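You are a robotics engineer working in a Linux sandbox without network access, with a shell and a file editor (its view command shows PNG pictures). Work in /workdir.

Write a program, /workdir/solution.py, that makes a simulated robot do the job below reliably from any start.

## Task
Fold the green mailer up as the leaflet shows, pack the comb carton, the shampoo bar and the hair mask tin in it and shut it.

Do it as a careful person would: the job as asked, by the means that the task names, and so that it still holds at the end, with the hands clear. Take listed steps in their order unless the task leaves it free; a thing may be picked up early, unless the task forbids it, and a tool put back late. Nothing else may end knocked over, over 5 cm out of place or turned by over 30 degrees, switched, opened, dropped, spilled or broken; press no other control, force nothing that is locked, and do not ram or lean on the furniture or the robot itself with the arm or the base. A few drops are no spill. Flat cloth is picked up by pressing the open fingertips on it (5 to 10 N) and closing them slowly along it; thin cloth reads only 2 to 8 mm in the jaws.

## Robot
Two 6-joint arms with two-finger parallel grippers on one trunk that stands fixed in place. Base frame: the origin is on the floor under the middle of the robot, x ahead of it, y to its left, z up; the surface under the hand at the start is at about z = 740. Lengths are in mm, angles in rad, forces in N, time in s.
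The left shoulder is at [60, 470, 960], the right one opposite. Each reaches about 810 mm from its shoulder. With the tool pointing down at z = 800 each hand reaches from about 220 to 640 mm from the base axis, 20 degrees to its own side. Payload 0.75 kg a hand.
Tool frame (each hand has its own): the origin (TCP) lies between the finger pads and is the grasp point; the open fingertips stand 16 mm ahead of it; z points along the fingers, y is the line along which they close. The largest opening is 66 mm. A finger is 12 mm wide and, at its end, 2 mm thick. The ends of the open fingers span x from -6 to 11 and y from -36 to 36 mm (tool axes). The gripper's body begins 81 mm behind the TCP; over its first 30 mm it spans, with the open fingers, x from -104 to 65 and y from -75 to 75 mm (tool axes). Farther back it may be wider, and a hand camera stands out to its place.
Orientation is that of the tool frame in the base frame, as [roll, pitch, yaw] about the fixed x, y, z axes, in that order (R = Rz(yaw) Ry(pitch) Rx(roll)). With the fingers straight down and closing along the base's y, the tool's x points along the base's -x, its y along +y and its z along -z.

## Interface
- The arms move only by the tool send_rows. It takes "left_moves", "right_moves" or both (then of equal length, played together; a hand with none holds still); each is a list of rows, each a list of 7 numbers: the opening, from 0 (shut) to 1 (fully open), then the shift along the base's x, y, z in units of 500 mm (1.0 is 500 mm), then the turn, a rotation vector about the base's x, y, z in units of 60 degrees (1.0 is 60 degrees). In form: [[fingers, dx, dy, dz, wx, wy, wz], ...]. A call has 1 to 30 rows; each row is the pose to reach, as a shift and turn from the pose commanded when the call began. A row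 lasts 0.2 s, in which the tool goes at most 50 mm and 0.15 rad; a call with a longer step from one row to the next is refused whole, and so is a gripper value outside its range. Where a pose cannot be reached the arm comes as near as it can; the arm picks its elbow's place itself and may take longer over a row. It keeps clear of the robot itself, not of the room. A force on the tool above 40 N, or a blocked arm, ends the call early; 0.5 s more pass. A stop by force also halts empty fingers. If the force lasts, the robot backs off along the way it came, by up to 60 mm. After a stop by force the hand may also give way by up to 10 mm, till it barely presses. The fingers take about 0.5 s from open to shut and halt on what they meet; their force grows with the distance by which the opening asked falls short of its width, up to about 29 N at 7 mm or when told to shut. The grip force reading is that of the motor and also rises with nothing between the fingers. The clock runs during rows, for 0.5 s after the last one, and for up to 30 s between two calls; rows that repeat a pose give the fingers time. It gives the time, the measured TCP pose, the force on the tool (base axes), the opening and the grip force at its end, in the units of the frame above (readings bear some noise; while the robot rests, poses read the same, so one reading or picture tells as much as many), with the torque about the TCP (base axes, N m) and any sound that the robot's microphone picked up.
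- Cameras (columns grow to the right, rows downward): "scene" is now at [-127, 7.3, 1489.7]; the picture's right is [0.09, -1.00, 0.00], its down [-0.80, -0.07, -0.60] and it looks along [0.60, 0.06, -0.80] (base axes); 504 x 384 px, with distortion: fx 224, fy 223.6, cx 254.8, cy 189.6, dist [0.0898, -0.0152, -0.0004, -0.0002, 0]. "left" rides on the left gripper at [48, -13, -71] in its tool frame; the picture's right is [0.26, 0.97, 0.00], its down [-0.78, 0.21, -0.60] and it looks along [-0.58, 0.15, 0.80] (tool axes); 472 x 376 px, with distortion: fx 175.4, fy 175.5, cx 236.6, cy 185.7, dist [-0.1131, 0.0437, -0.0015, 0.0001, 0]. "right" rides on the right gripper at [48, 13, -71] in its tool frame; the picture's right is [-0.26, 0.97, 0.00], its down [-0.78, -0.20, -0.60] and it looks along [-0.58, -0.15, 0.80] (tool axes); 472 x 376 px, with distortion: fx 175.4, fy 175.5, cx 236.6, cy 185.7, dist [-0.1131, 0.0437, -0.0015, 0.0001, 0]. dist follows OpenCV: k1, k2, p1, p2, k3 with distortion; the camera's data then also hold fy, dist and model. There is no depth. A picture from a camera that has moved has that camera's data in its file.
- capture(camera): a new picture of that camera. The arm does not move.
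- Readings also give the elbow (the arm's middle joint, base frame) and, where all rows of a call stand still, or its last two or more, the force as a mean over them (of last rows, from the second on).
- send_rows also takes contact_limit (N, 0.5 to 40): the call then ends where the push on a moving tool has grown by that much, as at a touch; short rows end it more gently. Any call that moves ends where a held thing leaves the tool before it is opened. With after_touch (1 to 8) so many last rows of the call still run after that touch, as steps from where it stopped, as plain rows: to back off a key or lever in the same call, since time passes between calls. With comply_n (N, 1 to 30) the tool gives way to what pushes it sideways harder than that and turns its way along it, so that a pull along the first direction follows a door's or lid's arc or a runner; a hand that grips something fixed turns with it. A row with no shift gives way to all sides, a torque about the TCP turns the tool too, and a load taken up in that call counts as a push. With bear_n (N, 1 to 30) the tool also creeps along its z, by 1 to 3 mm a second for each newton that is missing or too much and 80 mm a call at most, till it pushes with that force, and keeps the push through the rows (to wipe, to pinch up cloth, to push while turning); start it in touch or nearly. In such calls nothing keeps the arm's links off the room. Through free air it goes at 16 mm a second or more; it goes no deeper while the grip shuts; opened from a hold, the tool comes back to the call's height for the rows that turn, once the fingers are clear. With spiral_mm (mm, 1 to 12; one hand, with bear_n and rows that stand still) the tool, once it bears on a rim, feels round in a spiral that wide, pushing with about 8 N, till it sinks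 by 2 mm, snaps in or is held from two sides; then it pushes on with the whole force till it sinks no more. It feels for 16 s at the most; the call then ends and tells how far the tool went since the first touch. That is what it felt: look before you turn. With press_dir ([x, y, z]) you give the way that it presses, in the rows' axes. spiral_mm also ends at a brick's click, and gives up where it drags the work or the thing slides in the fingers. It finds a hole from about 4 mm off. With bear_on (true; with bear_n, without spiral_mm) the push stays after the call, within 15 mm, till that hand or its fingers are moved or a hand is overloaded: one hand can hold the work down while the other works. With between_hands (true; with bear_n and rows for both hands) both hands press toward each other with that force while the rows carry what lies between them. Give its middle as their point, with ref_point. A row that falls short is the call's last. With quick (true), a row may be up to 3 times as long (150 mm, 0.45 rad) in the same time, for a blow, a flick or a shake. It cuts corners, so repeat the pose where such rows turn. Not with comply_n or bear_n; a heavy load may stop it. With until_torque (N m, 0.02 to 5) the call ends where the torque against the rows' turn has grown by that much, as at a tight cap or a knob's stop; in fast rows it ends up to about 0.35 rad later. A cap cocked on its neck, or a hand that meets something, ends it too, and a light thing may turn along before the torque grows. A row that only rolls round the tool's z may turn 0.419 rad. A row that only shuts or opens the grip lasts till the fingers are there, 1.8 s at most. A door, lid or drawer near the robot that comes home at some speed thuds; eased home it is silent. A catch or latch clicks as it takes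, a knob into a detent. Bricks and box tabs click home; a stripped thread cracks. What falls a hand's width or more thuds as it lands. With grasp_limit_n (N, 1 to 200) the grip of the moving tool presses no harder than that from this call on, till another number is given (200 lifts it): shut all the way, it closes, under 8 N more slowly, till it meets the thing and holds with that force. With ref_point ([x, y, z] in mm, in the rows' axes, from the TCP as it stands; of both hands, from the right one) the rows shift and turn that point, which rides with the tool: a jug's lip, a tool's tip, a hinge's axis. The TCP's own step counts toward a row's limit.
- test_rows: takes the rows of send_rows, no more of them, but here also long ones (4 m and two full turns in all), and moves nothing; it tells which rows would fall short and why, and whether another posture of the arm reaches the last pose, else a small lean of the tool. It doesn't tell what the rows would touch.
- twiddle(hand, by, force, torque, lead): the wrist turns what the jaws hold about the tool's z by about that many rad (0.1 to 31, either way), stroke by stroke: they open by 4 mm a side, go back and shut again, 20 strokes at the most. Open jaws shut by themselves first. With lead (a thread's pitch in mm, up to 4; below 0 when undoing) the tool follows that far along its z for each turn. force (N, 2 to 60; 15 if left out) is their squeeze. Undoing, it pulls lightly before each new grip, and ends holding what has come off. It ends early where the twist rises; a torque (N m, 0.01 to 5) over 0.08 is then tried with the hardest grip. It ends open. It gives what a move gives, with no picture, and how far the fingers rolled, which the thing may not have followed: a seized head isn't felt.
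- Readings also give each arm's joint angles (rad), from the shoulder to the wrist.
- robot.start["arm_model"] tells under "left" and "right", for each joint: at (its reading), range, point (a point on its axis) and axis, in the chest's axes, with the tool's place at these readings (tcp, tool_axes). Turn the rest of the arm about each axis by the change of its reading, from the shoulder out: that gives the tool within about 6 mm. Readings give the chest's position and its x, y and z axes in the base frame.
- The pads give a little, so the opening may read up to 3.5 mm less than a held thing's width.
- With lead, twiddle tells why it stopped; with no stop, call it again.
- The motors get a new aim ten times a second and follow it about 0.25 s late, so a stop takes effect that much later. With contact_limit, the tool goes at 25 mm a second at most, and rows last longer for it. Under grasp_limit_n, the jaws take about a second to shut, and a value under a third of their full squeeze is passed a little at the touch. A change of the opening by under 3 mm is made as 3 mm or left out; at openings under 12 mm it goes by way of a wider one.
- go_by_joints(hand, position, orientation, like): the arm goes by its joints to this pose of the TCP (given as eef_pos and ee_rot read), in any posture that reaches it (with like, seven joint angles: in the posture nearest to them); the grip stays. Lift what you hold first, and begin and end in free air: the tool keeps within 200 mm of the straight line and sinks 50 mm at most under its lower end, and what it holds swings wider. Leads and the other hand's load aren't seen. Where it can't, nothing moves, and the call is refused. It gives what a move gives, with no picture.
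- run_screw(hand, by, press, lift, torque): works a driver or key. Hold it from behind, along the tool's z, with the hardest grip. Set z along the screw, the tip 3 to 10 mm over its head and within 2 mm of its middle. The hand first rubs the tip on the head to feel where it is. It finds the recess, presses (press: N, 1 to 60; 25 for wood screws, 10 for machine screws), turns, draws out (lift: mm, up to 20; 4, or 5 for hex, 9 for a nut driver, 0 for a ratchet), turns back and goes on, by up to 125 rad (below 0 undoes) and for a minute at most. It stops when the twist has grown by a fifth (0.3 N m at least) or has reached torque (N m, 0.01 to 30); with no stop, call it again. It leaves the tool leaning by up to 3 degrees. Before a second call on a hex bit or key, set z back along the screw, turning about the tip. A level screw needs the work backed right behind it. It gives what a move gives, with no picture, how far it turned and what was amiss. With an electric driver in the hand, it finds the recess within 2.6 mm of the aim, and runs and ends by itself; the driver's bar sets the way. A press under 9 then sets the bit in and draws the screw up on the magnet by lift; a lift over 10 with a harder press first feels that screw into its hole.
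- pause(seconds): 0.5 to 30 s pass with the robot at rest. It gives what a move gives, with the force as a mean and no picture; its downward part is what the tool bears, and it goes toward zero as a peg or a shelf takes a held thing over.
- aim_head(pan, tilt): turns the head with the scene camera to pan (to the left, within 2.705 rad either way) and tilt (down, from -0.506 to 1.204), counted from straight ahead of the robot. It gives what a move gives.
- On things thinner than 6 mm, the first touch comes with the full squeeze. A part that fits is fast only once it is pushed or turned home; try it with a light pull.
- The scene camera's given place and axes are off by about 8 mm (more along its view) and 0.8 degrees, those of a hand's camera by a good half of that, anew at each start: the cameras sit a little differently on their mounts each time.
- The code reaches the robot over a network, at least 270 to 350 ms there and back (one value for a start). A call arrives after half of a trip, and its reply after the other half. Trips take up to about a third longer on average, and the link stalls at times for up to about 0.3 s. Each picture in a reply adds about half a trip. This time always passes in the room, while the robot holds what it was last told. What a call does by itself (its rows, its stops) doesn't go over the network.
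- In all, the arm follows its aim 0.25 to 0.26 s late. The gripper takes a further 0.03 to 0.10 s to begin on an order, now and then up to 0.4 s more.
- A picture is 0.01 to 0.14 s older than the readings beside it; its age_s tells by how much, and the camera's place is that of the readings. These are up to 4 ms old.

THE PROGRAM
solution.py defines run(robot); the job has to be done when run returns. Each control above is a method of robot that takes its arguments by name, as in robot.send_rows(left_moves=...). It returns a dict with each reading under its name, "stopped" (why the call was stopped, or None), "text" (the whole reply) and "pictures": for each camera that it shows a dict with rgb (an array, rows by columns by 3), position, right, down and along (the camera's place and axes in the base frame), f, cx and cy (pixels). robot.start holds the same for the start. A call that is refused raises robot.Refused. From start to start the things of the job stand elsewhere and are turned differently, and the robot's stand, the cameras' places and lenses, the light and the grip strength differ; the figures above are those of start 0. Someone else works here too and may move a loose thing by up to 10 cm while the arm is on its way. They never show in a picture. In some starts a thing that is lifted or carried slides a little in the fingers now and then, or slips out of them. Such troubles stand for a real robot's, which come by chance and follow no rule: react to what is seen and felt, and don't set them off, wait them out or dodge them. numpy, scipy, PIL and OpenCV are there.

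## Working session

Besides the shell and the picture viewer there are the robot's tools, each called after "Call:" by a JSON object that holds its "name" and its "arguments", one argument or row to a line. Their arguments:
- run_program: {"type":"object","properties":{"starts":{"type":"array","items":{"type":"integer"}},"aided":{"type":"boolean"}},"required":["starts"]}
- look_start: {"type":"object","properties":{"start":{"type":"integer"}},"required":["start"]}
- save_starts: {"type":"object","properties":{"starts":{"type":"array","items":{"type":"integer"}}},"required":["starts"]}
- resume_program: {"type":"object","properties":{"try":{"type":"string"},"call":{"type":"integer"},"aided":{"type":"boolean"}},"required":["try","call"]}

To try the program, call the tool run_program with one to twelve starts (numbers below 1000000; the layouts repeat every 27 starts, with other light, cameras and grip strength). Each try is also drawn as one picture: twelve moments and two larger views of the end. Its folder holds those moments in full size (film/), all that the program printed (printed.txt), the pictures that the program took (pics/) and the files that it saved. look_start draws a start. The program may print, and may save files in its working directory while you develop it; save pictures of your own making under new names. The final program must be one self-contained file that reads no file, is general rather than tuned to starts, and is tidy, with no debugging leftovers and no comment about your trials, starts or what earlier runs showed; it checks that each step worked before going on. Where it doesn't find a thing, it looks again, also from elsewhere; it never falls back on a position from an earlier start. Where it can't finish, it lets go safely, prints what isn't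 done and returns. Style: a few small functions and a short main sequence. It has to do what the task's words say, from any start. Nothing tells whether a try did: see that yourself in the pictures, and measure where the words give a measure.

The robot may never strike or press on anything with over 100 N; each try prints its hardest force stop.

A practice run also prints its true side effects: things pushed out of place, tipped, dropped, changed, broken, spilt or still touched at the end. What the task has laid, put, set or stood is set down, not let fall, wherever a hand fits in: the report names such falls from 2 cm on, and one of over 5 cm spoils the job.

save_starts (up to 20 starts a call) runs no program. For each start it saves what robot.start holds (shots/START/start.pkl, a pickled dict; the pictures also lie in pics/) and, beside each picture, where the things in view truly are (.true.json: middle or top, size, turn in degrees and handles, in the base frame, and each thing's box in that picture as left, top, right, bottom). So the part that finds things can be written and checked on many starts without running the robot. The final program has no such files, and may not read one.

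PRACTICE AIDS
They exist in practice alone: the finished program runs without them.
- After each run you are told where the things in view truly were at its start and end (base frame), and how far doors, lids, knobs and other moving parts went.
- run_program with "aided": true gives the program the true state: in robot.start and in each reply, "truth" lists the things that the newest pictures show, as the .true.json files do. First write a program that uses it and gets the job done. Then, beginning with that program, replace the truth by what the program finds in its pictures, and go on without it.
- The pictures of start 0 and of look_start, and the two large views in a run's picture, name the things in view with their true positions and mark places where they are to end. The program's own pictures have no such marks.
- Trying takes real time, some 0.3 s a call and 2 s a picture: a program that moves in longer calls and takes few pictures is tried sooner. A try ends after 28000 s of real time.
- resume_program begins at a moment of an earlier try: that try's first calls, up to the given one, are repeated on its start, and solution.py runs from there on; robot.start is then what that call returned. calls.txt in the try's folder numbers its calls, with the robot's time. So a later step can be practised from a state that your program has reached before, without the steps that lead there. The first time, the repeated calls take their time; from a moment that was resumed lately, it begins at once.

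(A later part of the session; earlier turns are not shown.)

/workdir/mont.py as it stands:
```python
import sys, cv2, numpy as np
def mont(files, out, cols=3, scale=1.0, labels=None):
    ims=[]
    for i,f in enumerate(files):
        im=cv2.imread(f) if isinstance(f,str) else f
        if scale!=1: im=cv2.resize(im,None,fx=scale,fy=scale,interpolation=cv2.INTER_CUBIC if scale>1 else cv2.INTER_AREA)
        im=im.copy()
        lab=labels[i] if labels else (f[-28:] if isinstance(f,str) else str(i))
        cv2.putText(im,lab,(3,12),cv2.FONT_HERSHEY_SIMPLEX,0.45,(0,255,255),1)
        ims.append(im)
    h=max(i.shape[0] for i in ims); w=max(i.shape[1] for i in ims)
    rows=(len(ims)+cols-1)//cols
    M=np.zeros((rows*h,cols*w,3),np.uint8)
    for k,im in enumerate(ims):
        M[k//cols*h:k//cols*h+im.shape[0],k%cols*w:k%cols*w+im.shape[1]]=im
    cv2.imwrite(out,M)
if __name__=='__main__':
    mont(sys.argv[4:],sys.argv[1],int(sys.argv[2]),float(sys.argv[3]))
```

Call:
{"name": "run_program", "arguments": {
  "starts": [356,357,358,359,360,361,362,364,365,366]
}}

```text
start 356: the program ran to its end; ended at 918 s after 289 calls; force stops 0; side effects: none; picture: runs/142_start356/film.png
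truly, at the start (base frame, mm): green mailer middle [307.0, -153.0, 741.0], turned -118.0 degrees; comb carton middle [555.0, -45.0, 748.0], turned 176.0 degrees; green mailer inside top [311.0, -155.0, 743.0], turned -118.0 degrees; shampoo bar middle [333.0, 109.0, 750.0], turned 79.0 degrees; hair mask tin middle [502.0, 80.0, 749.0], turned 101.0 degrees; green mailer back wall middle [391.0, -198.0, 741.0], turned to -0.0 degrees (shut 90.0, open 0.0); green mailer right back ear middle [335.0, -300.0, 741.0], turned to 0.0 degrees (shut 90.0, open 0.0); green mailer right lid wing middle [422.0, -337.0, 741.0], turned to 0.0 degrees (shut 90.0, open 0.0); green mailer lid middle [473.0, -241.0, 741.0], turned to -0.0 degrees (shut 90.0, open 0.0); green mailer left inner wall middle [404.0, 29.0, 741.0], turned to 0.0 degrees (shut 90.0, open 0.0); green mailer right outer wall middle [247.0, -267.0, 741.0], turned to -0.0 degrees (shut 90.0, open 0.0); green mailer left wall top middle [386.0, -5.0, 741.0], turned to 0.0 degrees (shut 90.0, open 0.0); green mailer left front ear middle [279.0, -7.0, 741.0], turned to -0.0 degrees (shut 90.0, open 0.0); green mailer left outer wall middle [367.0, -39.0, 741.0], turned to -0.0 degrees (shut 90.0, open 0.0); green mailer right wall top middle [228.0, -302.0, 741.0], turned to 0.0 degrees (shut 90.0, open 0.0); green mailer left back ear middle [444.0, -94.0, 741.0], turned to 0.0 degrees (shut 90.0, open 0.0)
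truly, at the end (base frame, mm): green mailer right wall top middle [415.0, -103.0, 812.0], turned to 90.9 degrees (shut 90.0, open 0.0); green mailer right outer wall middle [415.0, -106.0, 777.0], turned to 89.6 degrees (shut 90.0, open 0.0); green mailer left wall top middle [407.0, 77.0, 812.0], turned to 94.8 degrees (shut 90.0, open 0.0); green mailer right inner wall middle [414.0, -99.0, 777.0], turned to 88.5 degrees (shut 90.0, open 0.0); green mailer left outer wall middle [407.0, 81.0, 777.0], turned to 89.7 degrees (shut 90.0, open 0.0); green mailer left inner wall middle [407.0, 74.0, 777.0], turned to 85.1 degrees (shut 90.0, open 0.0); green mailer lid middle [411.0, -13.0, 810.0], turned to 91.2 degrees (shut 90.0, open 0.0); green mailer front wall middle [351.0, -15.0, 777.0], turned to 89.3 degrees (shut 90.0, open 0.0)
truly, parts that move: green mailer back wall turns from 90 (shut) to 0 (open) degrees: -0 at the start, -0.3 to 92.3 on the way, 91.1 at the end; green mailer right back ear turns from 90 (shut) to 0 (open) degrees: 0 at the start, 0 to 159.7 on the way, 89.5 at the end; green mailer right lid wing turns from 90 (shut) to 0 (open) degrees: 0 at the start, -1.4 to 172 on the way, 98.8 at the end; green mailer lid turns from 90 (shut) to 0 (open) degrees: -0 at the start, -3.4 to 91.2 on the way, 91.2 at the end; green mailer left inner wall turns from 90 (shut) to 0 (open) degrees: 0 at the start, 0 to 108 on the way, 85.1 at the end; green mailer right outer wall turns from 90 (shut) to 0 (open) degrees: -0 at the start, -0.1 to 90.3 on the way, 89.6 at the end; green mailer left wall top turns from 90 (shut) to 0 (open) degrees: 0 at the start, 0 to 98.5 on the way, 94.8 at the end; green mailer left front ear turns from 90 (shut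) to 0 (open) degrees: -0 at the start, -71.6 to 122.7 on the way, 89.5 at the end
The mailer is folded, packed and shut.

start 357: the program ran to its end; ended at 954 s after 305 calls; force stops 0; side effects: none; picture: runs/142_start357/film.png
truly, at the start (base frame, mm): green mailer middle [330.0, -105.0, 741.0], turned -90.0 degrees; comb carton middle [405.0, 205.0, 748.0], turned -58.0 degrees; green mailer inside top [334.0, -105.0, 743.0], turned -90.0 degrees; shampoo bar middle [301.0, 189.0, 750.0], turned -109.0 degrees; hair mask tin middle [598.0, 231.0, 749.0], turned 55.0 degrees; green mailer back wall middle [425.0, -105.0, 741.0], turned to -0.0 degrees (shut 90.0, open 0.0); green mailer right back ear middle [423.0, -222.0, 741.0], turned to 0.0 degrees (shut 90.0, open 0.0); green mailer lid middle [518.0, -106.0, 741.0], turned to -0.0 degrees (shut 90.0, open 0.0); green mailer right outer wall middle [330.0, -234.0, 741.0], turned to -0.0 degrees (shut 90.0, open 0.0); green mailer left back ear middle [424.0, 11.0, 741.0], turned to 0.0 degrees (shut 90.0, open 0.0); green mailer right lid wing middle [517.0, -214.0, 741.0], turned to 0.0 degrees (shut 90.0, open 0.0); green mailer front wall middle [236.0, -105.0, 741.0], turned to 0.0 degrees (shut 90.0, open 0.0); green mailer left outer wall middle [331.0, 24.0, 741.0], turned to -0.0 degrees (shut 90.0, open 0.0); green mailer right wall top middle [330.0, -273.0, 741.0], turned to 0.0 degrees (shut 90.0, open 0.0); green mailer left lid wing middle [518.0, 3.0, 741.0], turned to 0.0 degrees (shut 90.0, open 0.0); green mailer right front ear middle [237.0, -221.0, 741.0], turned to -0.0 degrees (shut 90.0, open 0.0)
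truly, at the end (base frame, mm): green mailer right wall top middle [413.0, -107.0, 813.0], turned to 89.6 degrees (shut 90.0, open 0.0); green mailer left wall top middle [407.0, 73.0, 812.0], turned to 94.8 degrees (shut 90.0, open 0.0); green mailer right outer wall middle [413.0, -111.0, 777.0], turned to 89.6 degrees (shut 90.0, open 0.0); green mailer right inner wall middle [413.0, -103.0, 778.0], turned to 89.8 degrees (shut 90.0, open 0.0); green mailer left outer wall middle [407.0, 76.0, 777.0], turned to 89.7 degrees (shut 90.0, open 0.0); green mailer left inner wall middle [407.0, 70.0, 777.0], turned to 85.3 degrees (shut 90.0, open 0.0); green mailer lid middle [410.0, -17.0, 810.0], turned to 91.2 degrees (shut 90.0, open 0.0); green mailer front wall middle [351.0, -19.0, 777.0], turned to 89.3 degrees (shut 90.0, open 0.0)
truly, parts that move: green mailer back wall turns from 90 (shut) to 0 (open) degrees: -0 at the start, -0.4 to 92.4 on the way, 91.1 at the end; green mailer right back ear turns from 90 (shut) to 0 (open) degrees: 0 at the start, 0 to 163.2 on the way, 89.5 at the end; green mailer lid turns from 90 (shut) to 0 (open) degrees: -0 at the start, -3.9 to 91.3 on the way, 91.2 at the end; green mailer right outer wall turns from 90 (shut) to 0 (open) degrees: -0 at the start, -0.2 to 90.4 on the way, 89.6 at the end; green mailer left back ear turns from 90 (shut) to 0 (open) degrees: 0 at the start, 0 to 106 on the way, 89.5 at the end; green mailer right lid wing turns from 90 (shut) to 0 (open) degrees: 0 at the start, -1.5 to 172 on the way, 98.8 at the end; green mailer front wall turns from 90 (shut) to 0 (open) degrees: 0 at the start, 0 to 159.6 on the way, 89.3 at the end; green mailer left outer wall turns from 90 (shut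) to 0 (open) degrees: -0 at the start, -0 to 90.3 on the way, 89.7 at the end
The mailer is folded, packed and shut.

start 358: the program ran to its end; ended at 893 s after 285 calls; force stops 0; side effects: none; picture: runs/142_start358/film.png
truly, at the start (base frame, mm): green mailer middle [299.0, -259.0, 741.0], turned -106.0 degrees; comb carton middle [603.0, -47.0, 748.0], turned 1.0 degrees; green mailer inside top [303.0, -260.0, 743.0], turned -106.0 degrees; shampoo bar middle [407.0, 65.0, 750.0], turned -90.0 degrees; hair mask tin middle [457.0, -37.0, 749.0], turned -37.0 degrees; green mailer back wall middle [390.0, -285.0, 741.0], turned to -0.0 degrees (shut 90.0, open 0.0); green mailer lid middle [479.0, -311.0, 741.0], turned to -0.0 degrees (shut 90.0, open 0.0); green mailer right back ear middle [356.0, -396.0, 741.0], turned to 0.0 degrees (shut 90.0, open 0.0); green mailer right lid wing middle [449.0, -415.0, 741.0], turned to 0.0 degrees (shut 90.0, open 0.0); green mailer left back ear middle [421.0, -173.0, 741.0], turned to 0.0 degrees (shut 90.0, open 0.0); green mailer left lid wing middle [509.0, -206.0, 741.0], turned to 0.0 degrees (shut 90.0, open 0.0); green mailer tuck flap middle [565.0, -335.0, 741.0], turned to -0.0 degrees (shut 90.0, open 0.0); green mailer right outer wall middle [263.0, -383.0, 741.0], turned to -0.0 degrees (shut 90.0, open 0.0); green mailer right wall top middle [252.0, -420.0, 741.0], turned to 0.0 degrees (shut 90.0, open 0.0); green mailer left outer wall middle [335.0, -135.0, 741.0], turned to -0.0 degrees (shut 90.0, open 0.0); green mailer front wall middle [208.0, -233.0, 741.0], turned to 0.0 degrees (shut 90.0, open 0.0)
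truly, at the end (base frame, mm): green mailer right wall top middle [412.0, -108.0, 812.0], turned to 92.1 degrees (shut 90.0, open 0.0); green mailer right outer wall middle [412.0, -112.0, 777.0], turned to 89.6 degrees (shut 90.0, open 0.0); green mailer right inner wall middle [412.0, -105.0, 777.0], turned to 87.3 degrees (shut 90.0, open 0.0); green mailer left wall top middle [404.0, 72.0, 812.0], turned to 94.8 degrees (shut 90.0, open 0.0); green mailer left outer wall middle [404.0, 75.0, 777.0], turned to 89.7 degrees (shut 90.0, open 0.0); green mailer left inner wall middle [405.0, 68.0, 777.0], turned to 85.5 degrees (shut 90.0, open 0.0); green mailer lid middle [409.0, -18.0, 810.0], turned to 91.2 degrees (shut 90.0, open 0.0); green mailer front wall middle [349.0, -21.0, 777.0], turned to 89.3 degrees (shut 90.0, open 0.0)
truly, parts that move: green mailer back wall turns from 90 (shut) to 0 (open) degrees: -0 at the start, -0.5 to 92.4 on the way, 91.1 at the end; green mailer lid turns from 90 (shut) to 0 (open) degrees: -0 at the start, -3.5 to 91.2 on the way, 91.2 at the end; green mailer right back ear turns from 90 (shut) to 0 (open) degrees: 0 at the start, 0 to 159.5 on the way, 89.5 at the end; green mailer right lid wing turns from 90 (shut) to 0 (open) degrees: 0 at the start, -1.4 to 172 on the way, 98.5 at the end; green mailer left back ear turns from 90 (shut) to 0 (open) degrees: 0 at the start, 0 to 105.8 on the way, 89.5 at the end; green mailer left lid wing turns from 90 (shut) to 0 (open) degrees: 0 at the start, 0 to 172 on the way, 98.6 at the end; green mailer tuck flap turns from 90 (shut) to 0 (open) degrees: -0 at the start, -0 to 118.3 on the way, 88.4 at the end; green mailer right outer wall turns from 90 (shut) to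 0 (open) degrees: -0 at the start, -0 to 90.3 on the way, 89.6 at the end
The mailer is folded, packed and shut.

start 359: the program ran to its end; ended at 957 s after 314 calls; force stops 0; side effects: none; picture: runs/142_start359/film.png
truly, at the start (base frame, mm): green mailer middle [353.0, -99.0, 741.0], turned -116.0 degrees; comb carton middle [586.0, 181.0, 748.0], turned -138.0 degrees; green mailer inside top [357.0, -101.0, 743.0], turned -116.0 degrees; shampoo bar middle [316.0, 224.0, 750.0], turned 36.0 degrees; hair mask tin middle [472.0, 226.0, 749.0], turned 7.0 degrees; green mailer left inner wall middle [445.0, 85.0, 741.0], turned to 0.0 degrees (shut 90.0, open 0.0); green mailer front wall middle [269.0, -57.0, 741.0], turned to 0.0 degrees (shut 90.0, open 0.0); green mailer left front ear middle [322.0, 46.0, 741.0], turned to -0.0 degrees (shut 90.0, open 0.0); green mailer left wall top middle [428.0, 51.0, 741.0], turned to 0.0 degrees (shut 90.0, open 0.0); green mailer right front ear middle [218.0, -162.0, 741.0], turned to -0.0 degrees (shut 90.0, open 0.0); green mailer right outer wall middle [296.0, -215.0, 741.0], turned to -0.0 degrees (shut 90.0, open 0.0); green mailer left outer wall middle [411.0, 16.0, 741.0], turned to -0.0 degrees (shut 90.0, open 0.0); green mailer right wall top middle [278.0, -249.0, 741.0], turned to 0.0 degrees (shut 90.0, open 0.0); green mailer back wall middle [438.0, -141.0, 741.0], turned to -0.0 degrees (shut 90.0, open 0.0); green mailer right back ear middle [385.0, -245.0, 741.0], turned to 0.0 degrees (shut 90.0, open 0.0); green mailer right inner wall middle [261.0, -284.0, 741.0], turned to 0.0 degrees (shut 90.0, open 0.0)
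truly, at the end (base frame, mm): green mailer right wall top middle [426.0, -104.0, 812.0], turned to 92.2 degrees (shut 90.0, open 0.0); green mailer left wall top middle [417.0, 76.0, 812.0], turned to 93.9 degrees (shut 90.0, open 0.0); green mailer right outer wall middle [426.0, -107.0, 777.0], turned to 89.6 degrees (shut 90.0, open 0.0); green mailer right inner wall middle [426.0, -100.0, 777.0], turned to 87.3 degrees (shut 90.0, open 0.0); green mailer left outer wall middle [417.0, 80.0, 777.0], turned to 89.6 degrees (shut 90.0, open 0.0); green mailer left inner wall middle [417.0, 72.0, 777.0], turned to 85.5 degrees (shut 90.0, open 0.0); green mailer lid middle [422.0, -14.0, 810.0], turned to 91.3 degrees (shut 90.0, open 0.0); green mailer front wall middle [362.0, -17.0, 777.0], turned to 89.3 degrees (shut 90.0, open 0.0)
truly, parts that move: green mailer left inner wall turns from 90 (shut) to 0 (open) degrees: 0 at the start, 0 to 109.7 on the way, 85.5 at the end; green mailer front wall turns from 90 (shut) to 0 (open) degrees: 0 at the start, 0 to 159.2 on the way, 89.3 at the end; green mailer left front ear turns from 90 (shut) to 0 (open) degrees: -0 at the start, -70.5 to 127.1 on the way, 89.5 at the end; green mailer left wall top turns from 90 (shut) to 0 (open) degrees: 0 at the start, 0 to 98.6 on the way, 93.9 at the end; green mailer right front ear turns from 90 (shut) to 0 (open) degrees: -0 at the start, -70.5 to 123.7 on the way, 89.5 at the end; green mailer right outer wall turns from 90 (shut) to 0 (open) degrees: -0 at the start, -0 to 90.3 on the way, 89.6 at the end; green mailer left outer wall turns from 90 (shut) to 0 (open) degrees: -0 at the start, -0 to 90.3 on the way, 89.6 at the end; green mailer right wall top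 turns from 90 (shut) to 0 (open) degrees: 0 at the start, 0 to 99.5 on the way, 92.2 at the end
The mailer is folded, packed and shut.

start 360: the program ran to its end; ended at 963 s after 320 calls; force stops 0; side effects: none; picture: runs/142_start360/film.png
truly, at the start (base frame, mm): green mailer middle [345.0, -78.0, 741.0], turned -98.0 degrees; comb carton middle [568.0, 249.0, 748.0], turned 157.0 degrees; green mailer inside top [349.0, -79.0, 743.0], turned -98.0 degrees; shampoo bar middle [432.0, 245.0, 750.0], turned 174.0 degrees; hair mask tin middle [485.0, 117.0, 749.0], turned -18.0 degrees; green mailer left inner wall middle [374.0, 126.0, 741.0], turned to 0.0 degrees (shut 90.0, open 0.0); green mailer left wall top middle [368.0, 88.0, 741.0], turned to 0.0 degrees (shut 90.0, open 0.0); green mailer left outer wall middle [363.0, 50.0, 741.0], turned to -0.0 degrees (shut 90.0, open 0.0); green mailer right outer wall middle [327.0, -206.0, 741.0], turned to -0.0 degrees (shut 90.0, open 0.0); green mailer front wall middle [252.0, -65.0, 741.0], turned to 0.0 degrees (shut 90.0, open 0.0); green mailer back wall middle [439.0, -91.0, 741.0], turned to -0.0 degrees (shut 90.0, open 0.0); green mailer right front ear middle [236.0, -180.0, 741.0], turned to -0.0 degrees (shut 90.0, open 0.0); green mailer left back ear middle [453.0, 24.0, 741.0], turned to 0.0 degrees (shut 90.0, open 0.0); green mailer right back ear middle [421.0, -206.0, 741.0], turned to 0.0 degrees (shut 90.0, open 0.0); green mailer right wall top middle [322.0, -244.0, 741.0], turned to 0.0 degrees (shut 90.0, open 0.0); green mailer left front ear middle [269.0, 50.0, 741.0], turned to -0.0 degrees (shut 90.0, open 0.0)
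truly, at the end (base frame, mm): green mailer right wall top middle [419.0, -110.0, 813.0], turned to 89.8 degrees (shut 90.0, open 0.0); green mailer right outer wall middle [419.0, -114.0, 777.0], turned to 89.6 degrees (shut 90.0, open 0.0); green mailer right inner wall middle [419.0, -107.0, 778.0], turned to 89.7 degrees (shut 90.0, open 0.0); green mailer left wall top middle [412.0, 70.0, 812.0], turned to 93.8 degrees (shut 90.0, open 0.0); green mailer left outer wall middle [411.0, 73.0, 777.0], turned to 89.6 degrees (shut 90.0, open 0.0); green mailer left inner wall middle [412.0, 66.0, 777.0], turned to 85.6 degrees (shut 90.0, open 0.0); green mailer lid middle [416.0, -20.0, 810.0], turned to 91.2 degrees (shut 90.0, open 0.0); green mailer front wall middle [356.0, -23.0, 777.0], turned to 89.3 degrees (shut 90.0, open 0.0)
truly, parts that move: green mailer left inner wall turns from 90 (shut) to 0 (open) degrees: 0 at the start, 0 to 110.3 on the way, 85.6 at the end; green mailer left wall top turns from 90 (shut) to 0 (open) degrees: 0 at the start, 0 to 98.1 on the way, 93.8 at the end; green mailer left outer wall turns from 90 (shut) to 0 (open) degrees: -0 at the start, -0 to 90.3 on the way, 89.6 at the end; green mailer right outer wall turns from 90 (shut) to 0 (open) degrees: -0 at the start, -0 to 90.3 on the way, 89.6 at the end; green mailer front wall turns from 90 (shut) to 0 (open) degrees: 0 at the start, 0 to 159.8 on the way, 89.3 at the end; green mailer back wall turns from 90 (shut) to 0 (open) degrees: -0 at the start, -0.3 to 92.4 on the way, 91.1 at the end; green mailer right front ear turns from 90 (shut) to 0 (open) degrees: -0 at the start, -72.4 to 123.2 on the way, 89.5 at the end; green mailer left back ear turns from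 90 (shut) to 0 (open) degrees: 0 at the start, 0 to 106.1 on the way, 89.5 at the end
The mailer is folded, packed and shut.

start 361: the program ran to its end; ended at 978 s after 313 calls; force stops 0; side effects: none; picture: runs/142_start361/film.png
truly, at the start (base frame, mm): green mailer middle [327.0, -95.0, 741.0], turned -52.0 degrees; comb carton middle [444.0, 229.0, 748.0], turned -83.0 degrees; green mailer inside top [330.0, -92.0, 743.0], turned -52.0 degrees; shampoo bar middle [557.0, 222.0, 750.0], turned -52.0 degrees; hair mask tin middle [345.0, 185.0, 749.0], turned 160.0 degrees; green mailer back wall middle [402.0, -37.0, 741.0], turned to -0.0 degrees (shut 90.0, open 0.0); green mailer front wall middle [253.0, -153.0, 741.0], turned to 0.0 degrees (shut 90.0, open 0.0); green mailer right outer wall middle [407.0, -196.0, 741.0], turned to -0.0 degrees (shut 90.0, open 0.0); green mailer right back ear middle [472.0, -129.0, 741.0], turned to 0.0 degrees (shut 90.0, open 0.0); green mailer left outer wall middle [248.0, 7.0, 741.0], turned to -0.0 degrees (shut 90.0, open 0.0); green mailer left back ear middle [329.0, 54.0, 741.0], turned to 0.0 degrees (shut 90.0, open 0.0); green mailer left lid wing middle [408.0, 106.0, 741.0], turned to 0.0 degrees (shut 90.0, open 0.0); green mailer lid middle [475.0, 21.0, 741.0], turned to -0.0 degrees (shut 90.0, open 0.0); green mailer right front ear middle [326.0, -244.0, 741.0], turned to -0.0 degrees (shut 90.0, open 0.0); green mailer left front ear middle [182.0, -61.0, 741.0], turned to -0.0 degrees (shut 90.0, open 0.0); green mailer right wall top middle [431.0, -227.0, 741.0], turned to 0.0 degrees (shut 90.0, open 0.0)
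truly, at the end (base frame, mm): green mailer right wall top middle [429.0, -106.0, 812.0], turned to 90.9 degrees (shut 90.0, open 0.0); green mailer right outer wall middle [429.0, -110.0, 777.0], turned to 89.6 degrees (shut 90.0, open 0.0); green mailer right inner wall middle [429.0, -103.0, 777.0], turned to 88.6 degrees (shut 90.0, open 0.0); green mailer left wall top middle [412.0, 73.0, 812.0], turned to 94.2 degrees (shut 90.0, open 0.0); green mailer left outer wall middle [412.0, 76.0, 777.0], turned to 89.6 degrees (shut 90.0, open 0.0); green mailer left inner wall middle [412.0, 69.0, 777.0], turned to 85.2 degrees (shut 90.0, open 0.0); green mailer lid middle [421.0, -17.0, 810.0], turned to 91.2 degrees (shut 90.0, open 0.0); green mailer front wall middle [361.0, -22.0, 777.0], turned to 89.3 degrees (shut 90.0, open 0.0)
truly, parts that move: green mailer back wall turns from 90 (shut) to 0 (open) degrees: -0 at the start, -0.5 to 92.3 on the way, 91.1 at the end; green mailer front wall turns from 90 (shut) to 0 (open) degrees: 0 at the start, 0 to 157.7 on the way, 89.3 at the end; green mailer right outer wall turns from 90 (shut) to 0 (open) degrees: -0 at the start, -0 to 90.3 on the way, 89.6 at the end; green mailer right back ear turns from 90 (shut) to 0 (open) degrees: 0 at the start, 0 to 160.1 on the way, 89.5 at the end; green mailer left outer wall turns from 90 (shut) to 0 (open) degrees: -0 at the start, -0 to 90.3 on the way, 89.6 at the end; green mailer left back ear turns from 90 (shut) to 0 (open) degrees: 0 at the start, 0 to 105.6 on the way, 89.5 at the end; green mailer left lid wing turns from 90 (shut) to 0 (open) degrees: 0 at the start, 0 to 172 on the way, 99.2 at the end; green mailer lid turns from 90 (shut) to 0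 (open) degrees: -0 at the start, -3.6 to 91.2 on the way, 91.2 at the end
The mailer is folded, packed and shut.

start 362: the program ran to its end; ended at 991 s after 316 calls; force stops 0; side effects: none; picture: runs/142_start362/film.png
truly, at the start (base frame, mm): green mailer middle [388.0, -117.0, 741.0], turned -119.0 degrees; comb carton middle [605.0, 161.0, 748.0], turned -67.0 degrees; green mailer inside top [391.0, -119.0, 743.0], turned -119.0 degrees; shampoo bar middle [366.0, 145.0, 750.0], turned -83.0 degrees; hair mask tin middle [497.0, 172.0, 749.0], turned 87.0 degrees; green mailer left front ear middle [362.0, 30.0, 741.0], turned to -0.0 degrees (shut 90.0, open 0.0); green mailer left inner wall middle [487.0, 64.0, 741.0], turned to 0.0 degrees (shut 90.0, open 0.0); green mailer left wall top middle [468.0, 31.0, 741.0], turned to 0.0 degrees (shut 90.0, open 0.0); green mailer front wall middle [305.0, -71.0, 741.0], turned to 0.0 degrees (shut 90.0, open 0.0); green mailer right front ear middle [250.0, -174.0, 741.0], turned to -0.0 degrees (shut 90.0, open 0.0); green mailer left outer wall middle [450.0, -3.0, 741.0], turned to -0.0 degrees (shut 90.0, open 0.0); green mailer right outer wall middle [326.0, -230.0, 741.0], turned to -0.0 degrees (shut 90.0, open 0.0); green mailer right wall top middle [307.0, -264.0, 741.0], turned to 0.0 degrees (shut 90.0, open 0.0); green mailer right inner wall middle [289.0, -297.0, 741.0], turned to 0.0 degrees (shut 90.0, open 0.0); green mailer back wall middle [471.0, -162.0, 741.0], turned to -0.0 degrees (shut 90.0, open 0.0); green mailer right back ear middle [414.0, -263.0, 741.0], turned to 0.0 degrees (shut 90.0, open 0.0)
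truly, at the end (base frame, mm): green mailer right wall top middle [404.0, -105.0, 812.0], turned to 90.6 degrees (shut 90.0, open 0.0); green mailer right outer wall middle [404.0, -108.0, 777.0], turned to 89.6 degrees (shut 90.0, open 0.0); green mailer right inner wall middle [404.0, -101.0, 777.0], turned to 88.8 degrees (shut 90.0, open 0.0); green mailer left wall top middle [405.0, 76.0, 812.0], turned to 94.8 degrees (shut 90.0, open 0.0); green mailer left outer wall middle [405.0, 79.0, 777.0], turned to 89.7 degrees (shut 90.0, open 0.0); green mailer left inner wall middle [405.0, 72.0, 777.0], turned to 85.4 degrees (shut 90.0, open 0.0); green mailer lid middle [405.0, -14.0, 810.0], turned to 91.2 degrees (shut 90.0, open 0.0); green mailer front wall middle [345.0, -14.0, 777.0], turned to 89.3 degrees (shut 90.0, open 0.0)
truly, parts that move: green mailer left front ear turns from 90 (shut) to 0 (open) degrees: -0 at the start, -72.9 to 126.3 on the way, 89.5 at the end; green mailer left inner wall turns from 90 (shut) to 0 (open) degrees: 0 at the start, 0 to 111 on the way, 85.4 at the end; green mailer left wall top turns from 90 (shut) to 0 (open) degrees: 0 at the start, 0 to 98.4 on the way, 94.8 at the end; green mailer front wall turns from 90 (shut) to 0 (open) degrees: 0 at the start, 0 to 159.9 on the way, 89.3 at the end; green mailer right front ear turns from 90 (shut) to 0 (open) degrees: -0 at the start, -72.9 to 123.7 on the way, 89.5 at the end; green mailer left outer wall turns from 90 (shut) to 0 (open) degrees: -0 at the start, -0 to 90.3 on the way, 89.7 at the end; green mailer right outer wall turns from 90 (shut) to 0 (open) degrees: -0 at the start, -0 to 90.3 on the way, 89.6 at the end; green mailer right wall top turns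 from 90 (shut) to 0 (open) degrees: 0 at the start, 0 to 98.7 on the way, 90.6 at the end
The mailer is folded, packed and shut.

start 364: the program ran to its end; ended at 923 s after 308 calls; force stops 0; side effects: none; picture: runs/142_start364/film.png
truly, at the start (base frame, mm): green mailer middle [299.0, -200.0, 741.0], turned -109.0 degrees; comb carton middle [544.0, -54.0, 748.0], turned 172.0 degrees; green mailer inside top [303.0, -201.0, 743.0], turned -109.0 degrees; shampoo bar middle [401.0, 115.0, 750.0], turned -41.0 degrees; hair mask tin middle [527.0, 161.0, 749.0], turned -67.0 degrees; green mailer back wall middle [389.0, -230.0, 741.0], turned to -0.0 degrees (shut 90.0, open 0.0); green mailer lid middle [477.0, -260.0, 741.0], turned to -0.0 degrees (shut 90.0, open 0.0); green mailer right back ear middle [351.0, -340.0, 741.0], turned to 0.0 degrees (shut 90.0, open 0.0); green mailer right lid wing middle [442.0, -362.0, 741.0], turned to 0.0 degrees (shut 90.0, open 0.0); green mailer left inner wall middle [365.0, -4.0, 741.0], turned to 0.0 degrees (shut 90.0, open 0.0); green mailer left wall top middle [353.0, -41.0, 741.0], turned to 0.0 degrees (shut 90.0, open 0.0); green mailer left front ear middle [248.0, -60.0, 741.0], turned to -0.0 degrees (shut 90.0, open 0.0); green mailer right outer wall middle [258.0, -322.0, 741.0], turned to -0.0 degrees (shut 90.0, open 0.0); green mailer tuck flap middle [562.0, -288.0, 741.0], turned to -0.0 degrees (shut 90.0, open 0.0); green mailer left lid wing middle [512.0, -157.0, 741.0], turned to 0.0 degrees (shut 90.0, open 0.0); green mailer left outer wall middle [341.0, -78.0, 741.0], turned to -0.0 degrees (shut 90.0, open 0.0)
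truly, at the end (base frame, mm): green mailer right wall top middle [414.0, -113.0, 813.0], turned to 90.3 degrees (shut 90.0, open 0.0); green mailer right outer wall middle [414.0, -116.0, 777.0], turned to 89.6 degrees (shut 90.0, open 0.0); green mailer right inner wall middle [414.0, -109.0, 778.0], turned to 89.1 degrees (shut 90.0, open 0.0); green mailer left wall top middle [421.0, 68.0, 812.0], turned to 94.8 degrees (shut 90.0, open 0.0); green mailer left outer wall middle [421.0, 71.0, 777.0], turned to 89.7 degrees (shut 90.0, open 0.0); green mailer left inner wall middle [421.0, 64.0, 777.0], turned to 85.3 degrees (shut 90.0, open 0.0); green mailer lid middle [418.0, -22.0, 810.0], turned to 91.2 degrees (shut 90.0, open 0.0); green mailer front wall middle [358.0, -20.0, 777.0], turned to 89.3 degrees (shut 90.0, open 0.0)
truly, parts that move: green mailer back wall turns from 90 (shut) to 0 (open) degrees: -0 at the start, -0.5 to 92.3 on the way, 91.1 at the end; green mailer lid turns from 90 (shut) to 0 (open) degrees: -0 at the start, -2.8 to 91.2 on the way, 91.2 at the end; green mailer right back ear turns from 90 (shut) to 0 (open) degrees: 0 at the start, 0 to 162.7 on the way, 89.5 at the end; green mailer right lid wing turns from 90 (shut) to 0 (open) degrees: 0 at the start, -1.4 to 172 on the way, 98.7 at the end; green mailer left inner wall turns from 90 (shut) to 0 (open) degrees: 0 at the start, 0 to 109.3 on the way, 85.3 at the end; green mailer left wall top turns from 90 (shut) to 0 (open) degrees: 0 at the start, 0 to 98.4 on the way, 94.8 at the end; green mailer left front ear turns from 90 (shut) to 0 (open) degrees: -0 at the start, -71.3 to 127.5 on the way, 89.5 at the end; green mailer right outer wall turns from 90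 (shut) to 0 (open) degrees: -0 at the start, -0.1 to 90.4 on the way, 89.6 at the end
The mailer is folded, packed and shut.

start 365: the program ran to its end; ended at 971 s after 315 calls; force stops 0; side effects: none; picture: runs/142_start365/film.png
truly, at the start (base frame, mm): green mailer middle [395.0, -198.0, 741.0], turned -115.0 degrees; comb carton middle [409.0, 223.0, 748.0], turned 167.0 degrees; green mailer inside top [399.0, -200.0, 743.0], turned -115.0 degrees; shampoo bar middle [312.0, 139.0, 750.0], turned -13.0 degrees; hair mask tin middle [516.0, 129.0, 749.0], turned -156.0 degrees; green mailer front wall middle [310.0, -159.0, 741.0], turned to 0.0 degrees (shut 90.0, open 0.0); green mailer left front ear middle [359.0, -54.0, 741.0], turned to -0.0 degrees (shut 90.0, open 0.0); green mailer right front ear middle [262.0, -265.0, 741.0], turned to -0.0 degrees (shut 90.0, open 0.0); green mailer left inner wall middle [481.0, -11.0, 741.0], turned to 0.0 degrees (shut 90.0, open 0.0); green mailer left outer wall middle [449.0, -81.0, 741.0], turned to -0.0 degrees (shut 90.0, open 0.0); green mailer left wall top middle [465.0, -46.0, 741.0], turned to 0.0 degrees (shut 90.0, open 0.0); green mailer right outer wall middle [341.0, -316.0, 741.0], turned to -0.0 degrees (shut 90.0, open 0.0); green mailer back wall middle [481.0, -238.0, 741.0], turned to -0.0 degrees (shut 90.0, open 0.0); green mailer left back ear middle [528.0, -132.0, 741.0], turned to 0.0 degrees (shut 90.0, open 0.0); green mailer right wall top middle [325.0, -351.0, 741.0], turned to 0.0 degrees (shut 90.0, open 0.0); green mailer right back ear middle [431.0, -343.0, 741.0], turned to 0.0 degrees (shut 90.0, open 0.0)
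truly, at the end (base frame, mm): green mailer right wall top middle [404.0, -111.0, 812.0], turned to 91.7 degrees (shut 90.0, open 0.0); green mailer right outer wall middle [404.0, -114.0, 777.0], turned to 89.6 degrees (shut 90.0, open 0.0); green mailer right inner wall middle [404.0, -107.0, 777.0], turned to 87.7 degrees (shut 90.0, open 0.0); green mailer left wall top middle [408.0, 70.0, 812.0], turned to 94.8 degrees (shut 90.0, open 0.0); green mailer left outer wall middle [408.0, 73.0, 777.0], turned to 89.7 degrees (shut 90.0, open 0.0); green mailer left inner wall middle [408.0, 66.0, 777.0], turned to 85.3 degrees (shut 90.0, open 0.0); green mailer lid middle [406.0, -21.0, 810.0], turned to 91.2 degrees (shut 90.0, open 0.0); green mailer front wall middle [346.0, -19.0, 777.0], turned to 89.3 degrees (shut 90.0, open 0.0)
truly, parts that move: green mailer front wall turns from 90 (shut) to 0 (open) degrees: 0 at the start, 0 to 159.8 on the way, 89.3 at the end; green mailer left front ear turns from 90 (shut) to 0 (open) degrees: -0 at the start, -72.8 to 127.6 on the way, 89.5 at the end; green mailer right front ear turns from 90 (shut) to 0 (open) degrees: -0 at the start, -72.8 to 129.1 on the way, 89.5 at the end; green mailer left inner wall turns from 90 (shut) to 0 (open) degrees: 0 at the start, 0 to 110.4 on the way, 85.3 at the end; green mailer left outer wall turns from 90 (shut) to 0 (open) degrees: -0 at the start, -0 to 90.3 on the way, 89.7 at the end; green mailer left wall top turns from 90 (shut) to 0 (open) degrees: 0 at the start, 0 to 98.8 on the way, 94.8 at the end; green mailer right outer wall turns from 90 (shut) to 0 (open) degrees: -0 at the start, -0.1 to 90.3 on the way, 89.6 at the end; green mailer back wall turns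 from 90 (shut) to 0 (open) degrees: -0 at the start, -0.4 to 92.3 on the way, 91.1 at the end
The mailer is folded, packed and shut.

start 366: the program ran to its end; ended at 971 s after 306 calls; force stops 0; side effects: none; picture: runs/142_start366/film.png
truly, at the start (base frame, mm): green mailer middle [319.0, -130.0, 741.0], turned -63.0 degrees; comb carton middle [566.0, 238.0, 748.0], turned -43.0 degrees; green mailer inside top [323.0, -128.0, 743.0], turned -63.0 degrees; shampoo bar middle [293.0, 233.0, 750.0], turned 2.0 degrees; hair mask tin middle [386.0, 181.0, 749.0], turned -169.0 degrees; green mailer left lid wing middle [436.0, 52.0, 741.0], turned to 0.0 degrees (shut 90.0, open 0.0); green mailer back wall middle [403.0, -87.0, 741.0], turned to -0.0 degrees (shut 90.0, open 0.0); green mailer left back ear middle [349.0, 16.0, 741.0], turned to 0.0 degrees (shut 90.0, open 0.0); green mailer left outer wall middle [260.0, -16.0, 741.0], turned to -0.0 degrees (shut 90.0, open 0.0); green mailer front wall middle [235.0, -173.0, 741.0], turned to 0.0 degrees (shut 90.0, open 0.0); green mailer lid middle [486.0, -45.0, 741.0], turned to -0.0 degrees (shut 90.0, open 0.0); green mailer left inner wall middle [225.0, 53.0, 741.0], turned to 0.0 degrees (shut 90.0, open 0.0); green mailer right back ear middle [455.0, -191.0, 741.0], turned to 0.0 degrees (shut 90.0, open 0.0); green mailer left wall top middle [242.0, 19.0, 741.0], turned to 0.0 degrees (shut 90.0, open 0.0); green mailer right outer wall middle [378.0, -245.0, 741.0], turned to -0.0 degrees (shut 90.0, open 0.0); green mailer left front ear middle [183.0, -69.0, 741.0], turned to -0.0 degrees (shut 90.0, open 0.0)
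truly, at the end (base frame, mm): green mailer right wall top middle [415.0, -110.0, 812.0], turned to 91.8 degrees (shut 90.0, open 0.0); green mailer right outer wall middle [415.0, -114.0, 777.0], turned to 89.6 degrees (shut 90.0, open 0.0); green mailer right inner wall middle [414.0, -107.0, 777.0], turned to 87.6 degrees (shut 90.0, open 0.0); green mailer left wall top middle [412.0, 70.0, 812.0], turned to 93.8 degrees (shut 90.0, open 0.0); green mailer left outer wall middle [412.0, 73.0, 777.0], turned to 89.6 degrees (shut 90.0, open 0.0); green mailer left inner wall middle [412.0, 66.0, 777.0], turned to 85.6 degrees (shut 90.0, open 0.0); green mailer lid middle [413.0, -20.0, 810.0], turned to 91.2 degrees (shut 90.0, open 0.0); green mailer front wall middle [354.0, -21.0, 777.0], turned to 89.3 degrees (shut 90.0, open 0.0)
truly, parts that move: green mailer left lid wing turns from 90 (shut) to 0 (open) degrees: 0 at the start, 0 to 172 on the way, 98.5 at the end; green mailer back wall turns from 90 (shut) to 0 (open) degrees: -0 at the start, -0.5 to 92.3 on the way, 91.1 at the end; green mailer left back ear turns from 90 (shut) to 0 (open) degrees: 0 at the start, 0 to 105.1 on the way, 89.5 at the end; green mailer left outer wall turns from 90 (shut) to 0 (open) degrees: -0 at the start, -0 to 90.3 on the way, 89.6 at the end; green mailer front wall turns from 90 (shut) to 0 (open) degrees: 0 at the start, 0 to 158.7 on the way, 89.3 at the end; green mailer lid turns from 90 (shut) to 0 (open) degrees: -0 at the start, -3.3 to 91.2 on the way, 91.2 at the end; green mailer left inner wall turns from 90 (shut) to 0 (open) degrees: 0 at the start, 0 to 108 on the way, 85.6 at the end; green mailer right back ear turns from 90 (shut) to 0 (open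) degrees: 0 at the start, 0 to 158.7 on the way, 89.5 at the end
The mailer is folded, packed and shut.
```

```bash
cd /workdir; python3 - <<'EOF'
import glob,cv2
from mont import mont
runs=sorted(glob.glob('runs/142_*'))+sorted(glob.glob('runs/139_*'))
im=cv2.imread(sorted(glob.glob(runs[0]+'/film/11_*'))[0]); print(im.shape)
mont([sorted(glob.glob(r+'/pics/*_right.png'))[-3] for r in runs],'v/a.png',5,0.7,[r[-3:] for r in runs])
ends=[]
for r in runs:
    im=cv2.imread(sorted(glob.glob(r+'/film/11_*'))[0]); h,w=im.shape[:2]
    ends.append(cv2.resize(im[int(h*.3):int(h*.68),int(w*.25):int(w*.62)],(340,266),interpolation=cv2.INTER_CUBIC))
mont(ends,'v/b.png',5,1,[r[-3:] for r in runs])
EOF
```

```text
(400, 640, 3)
```

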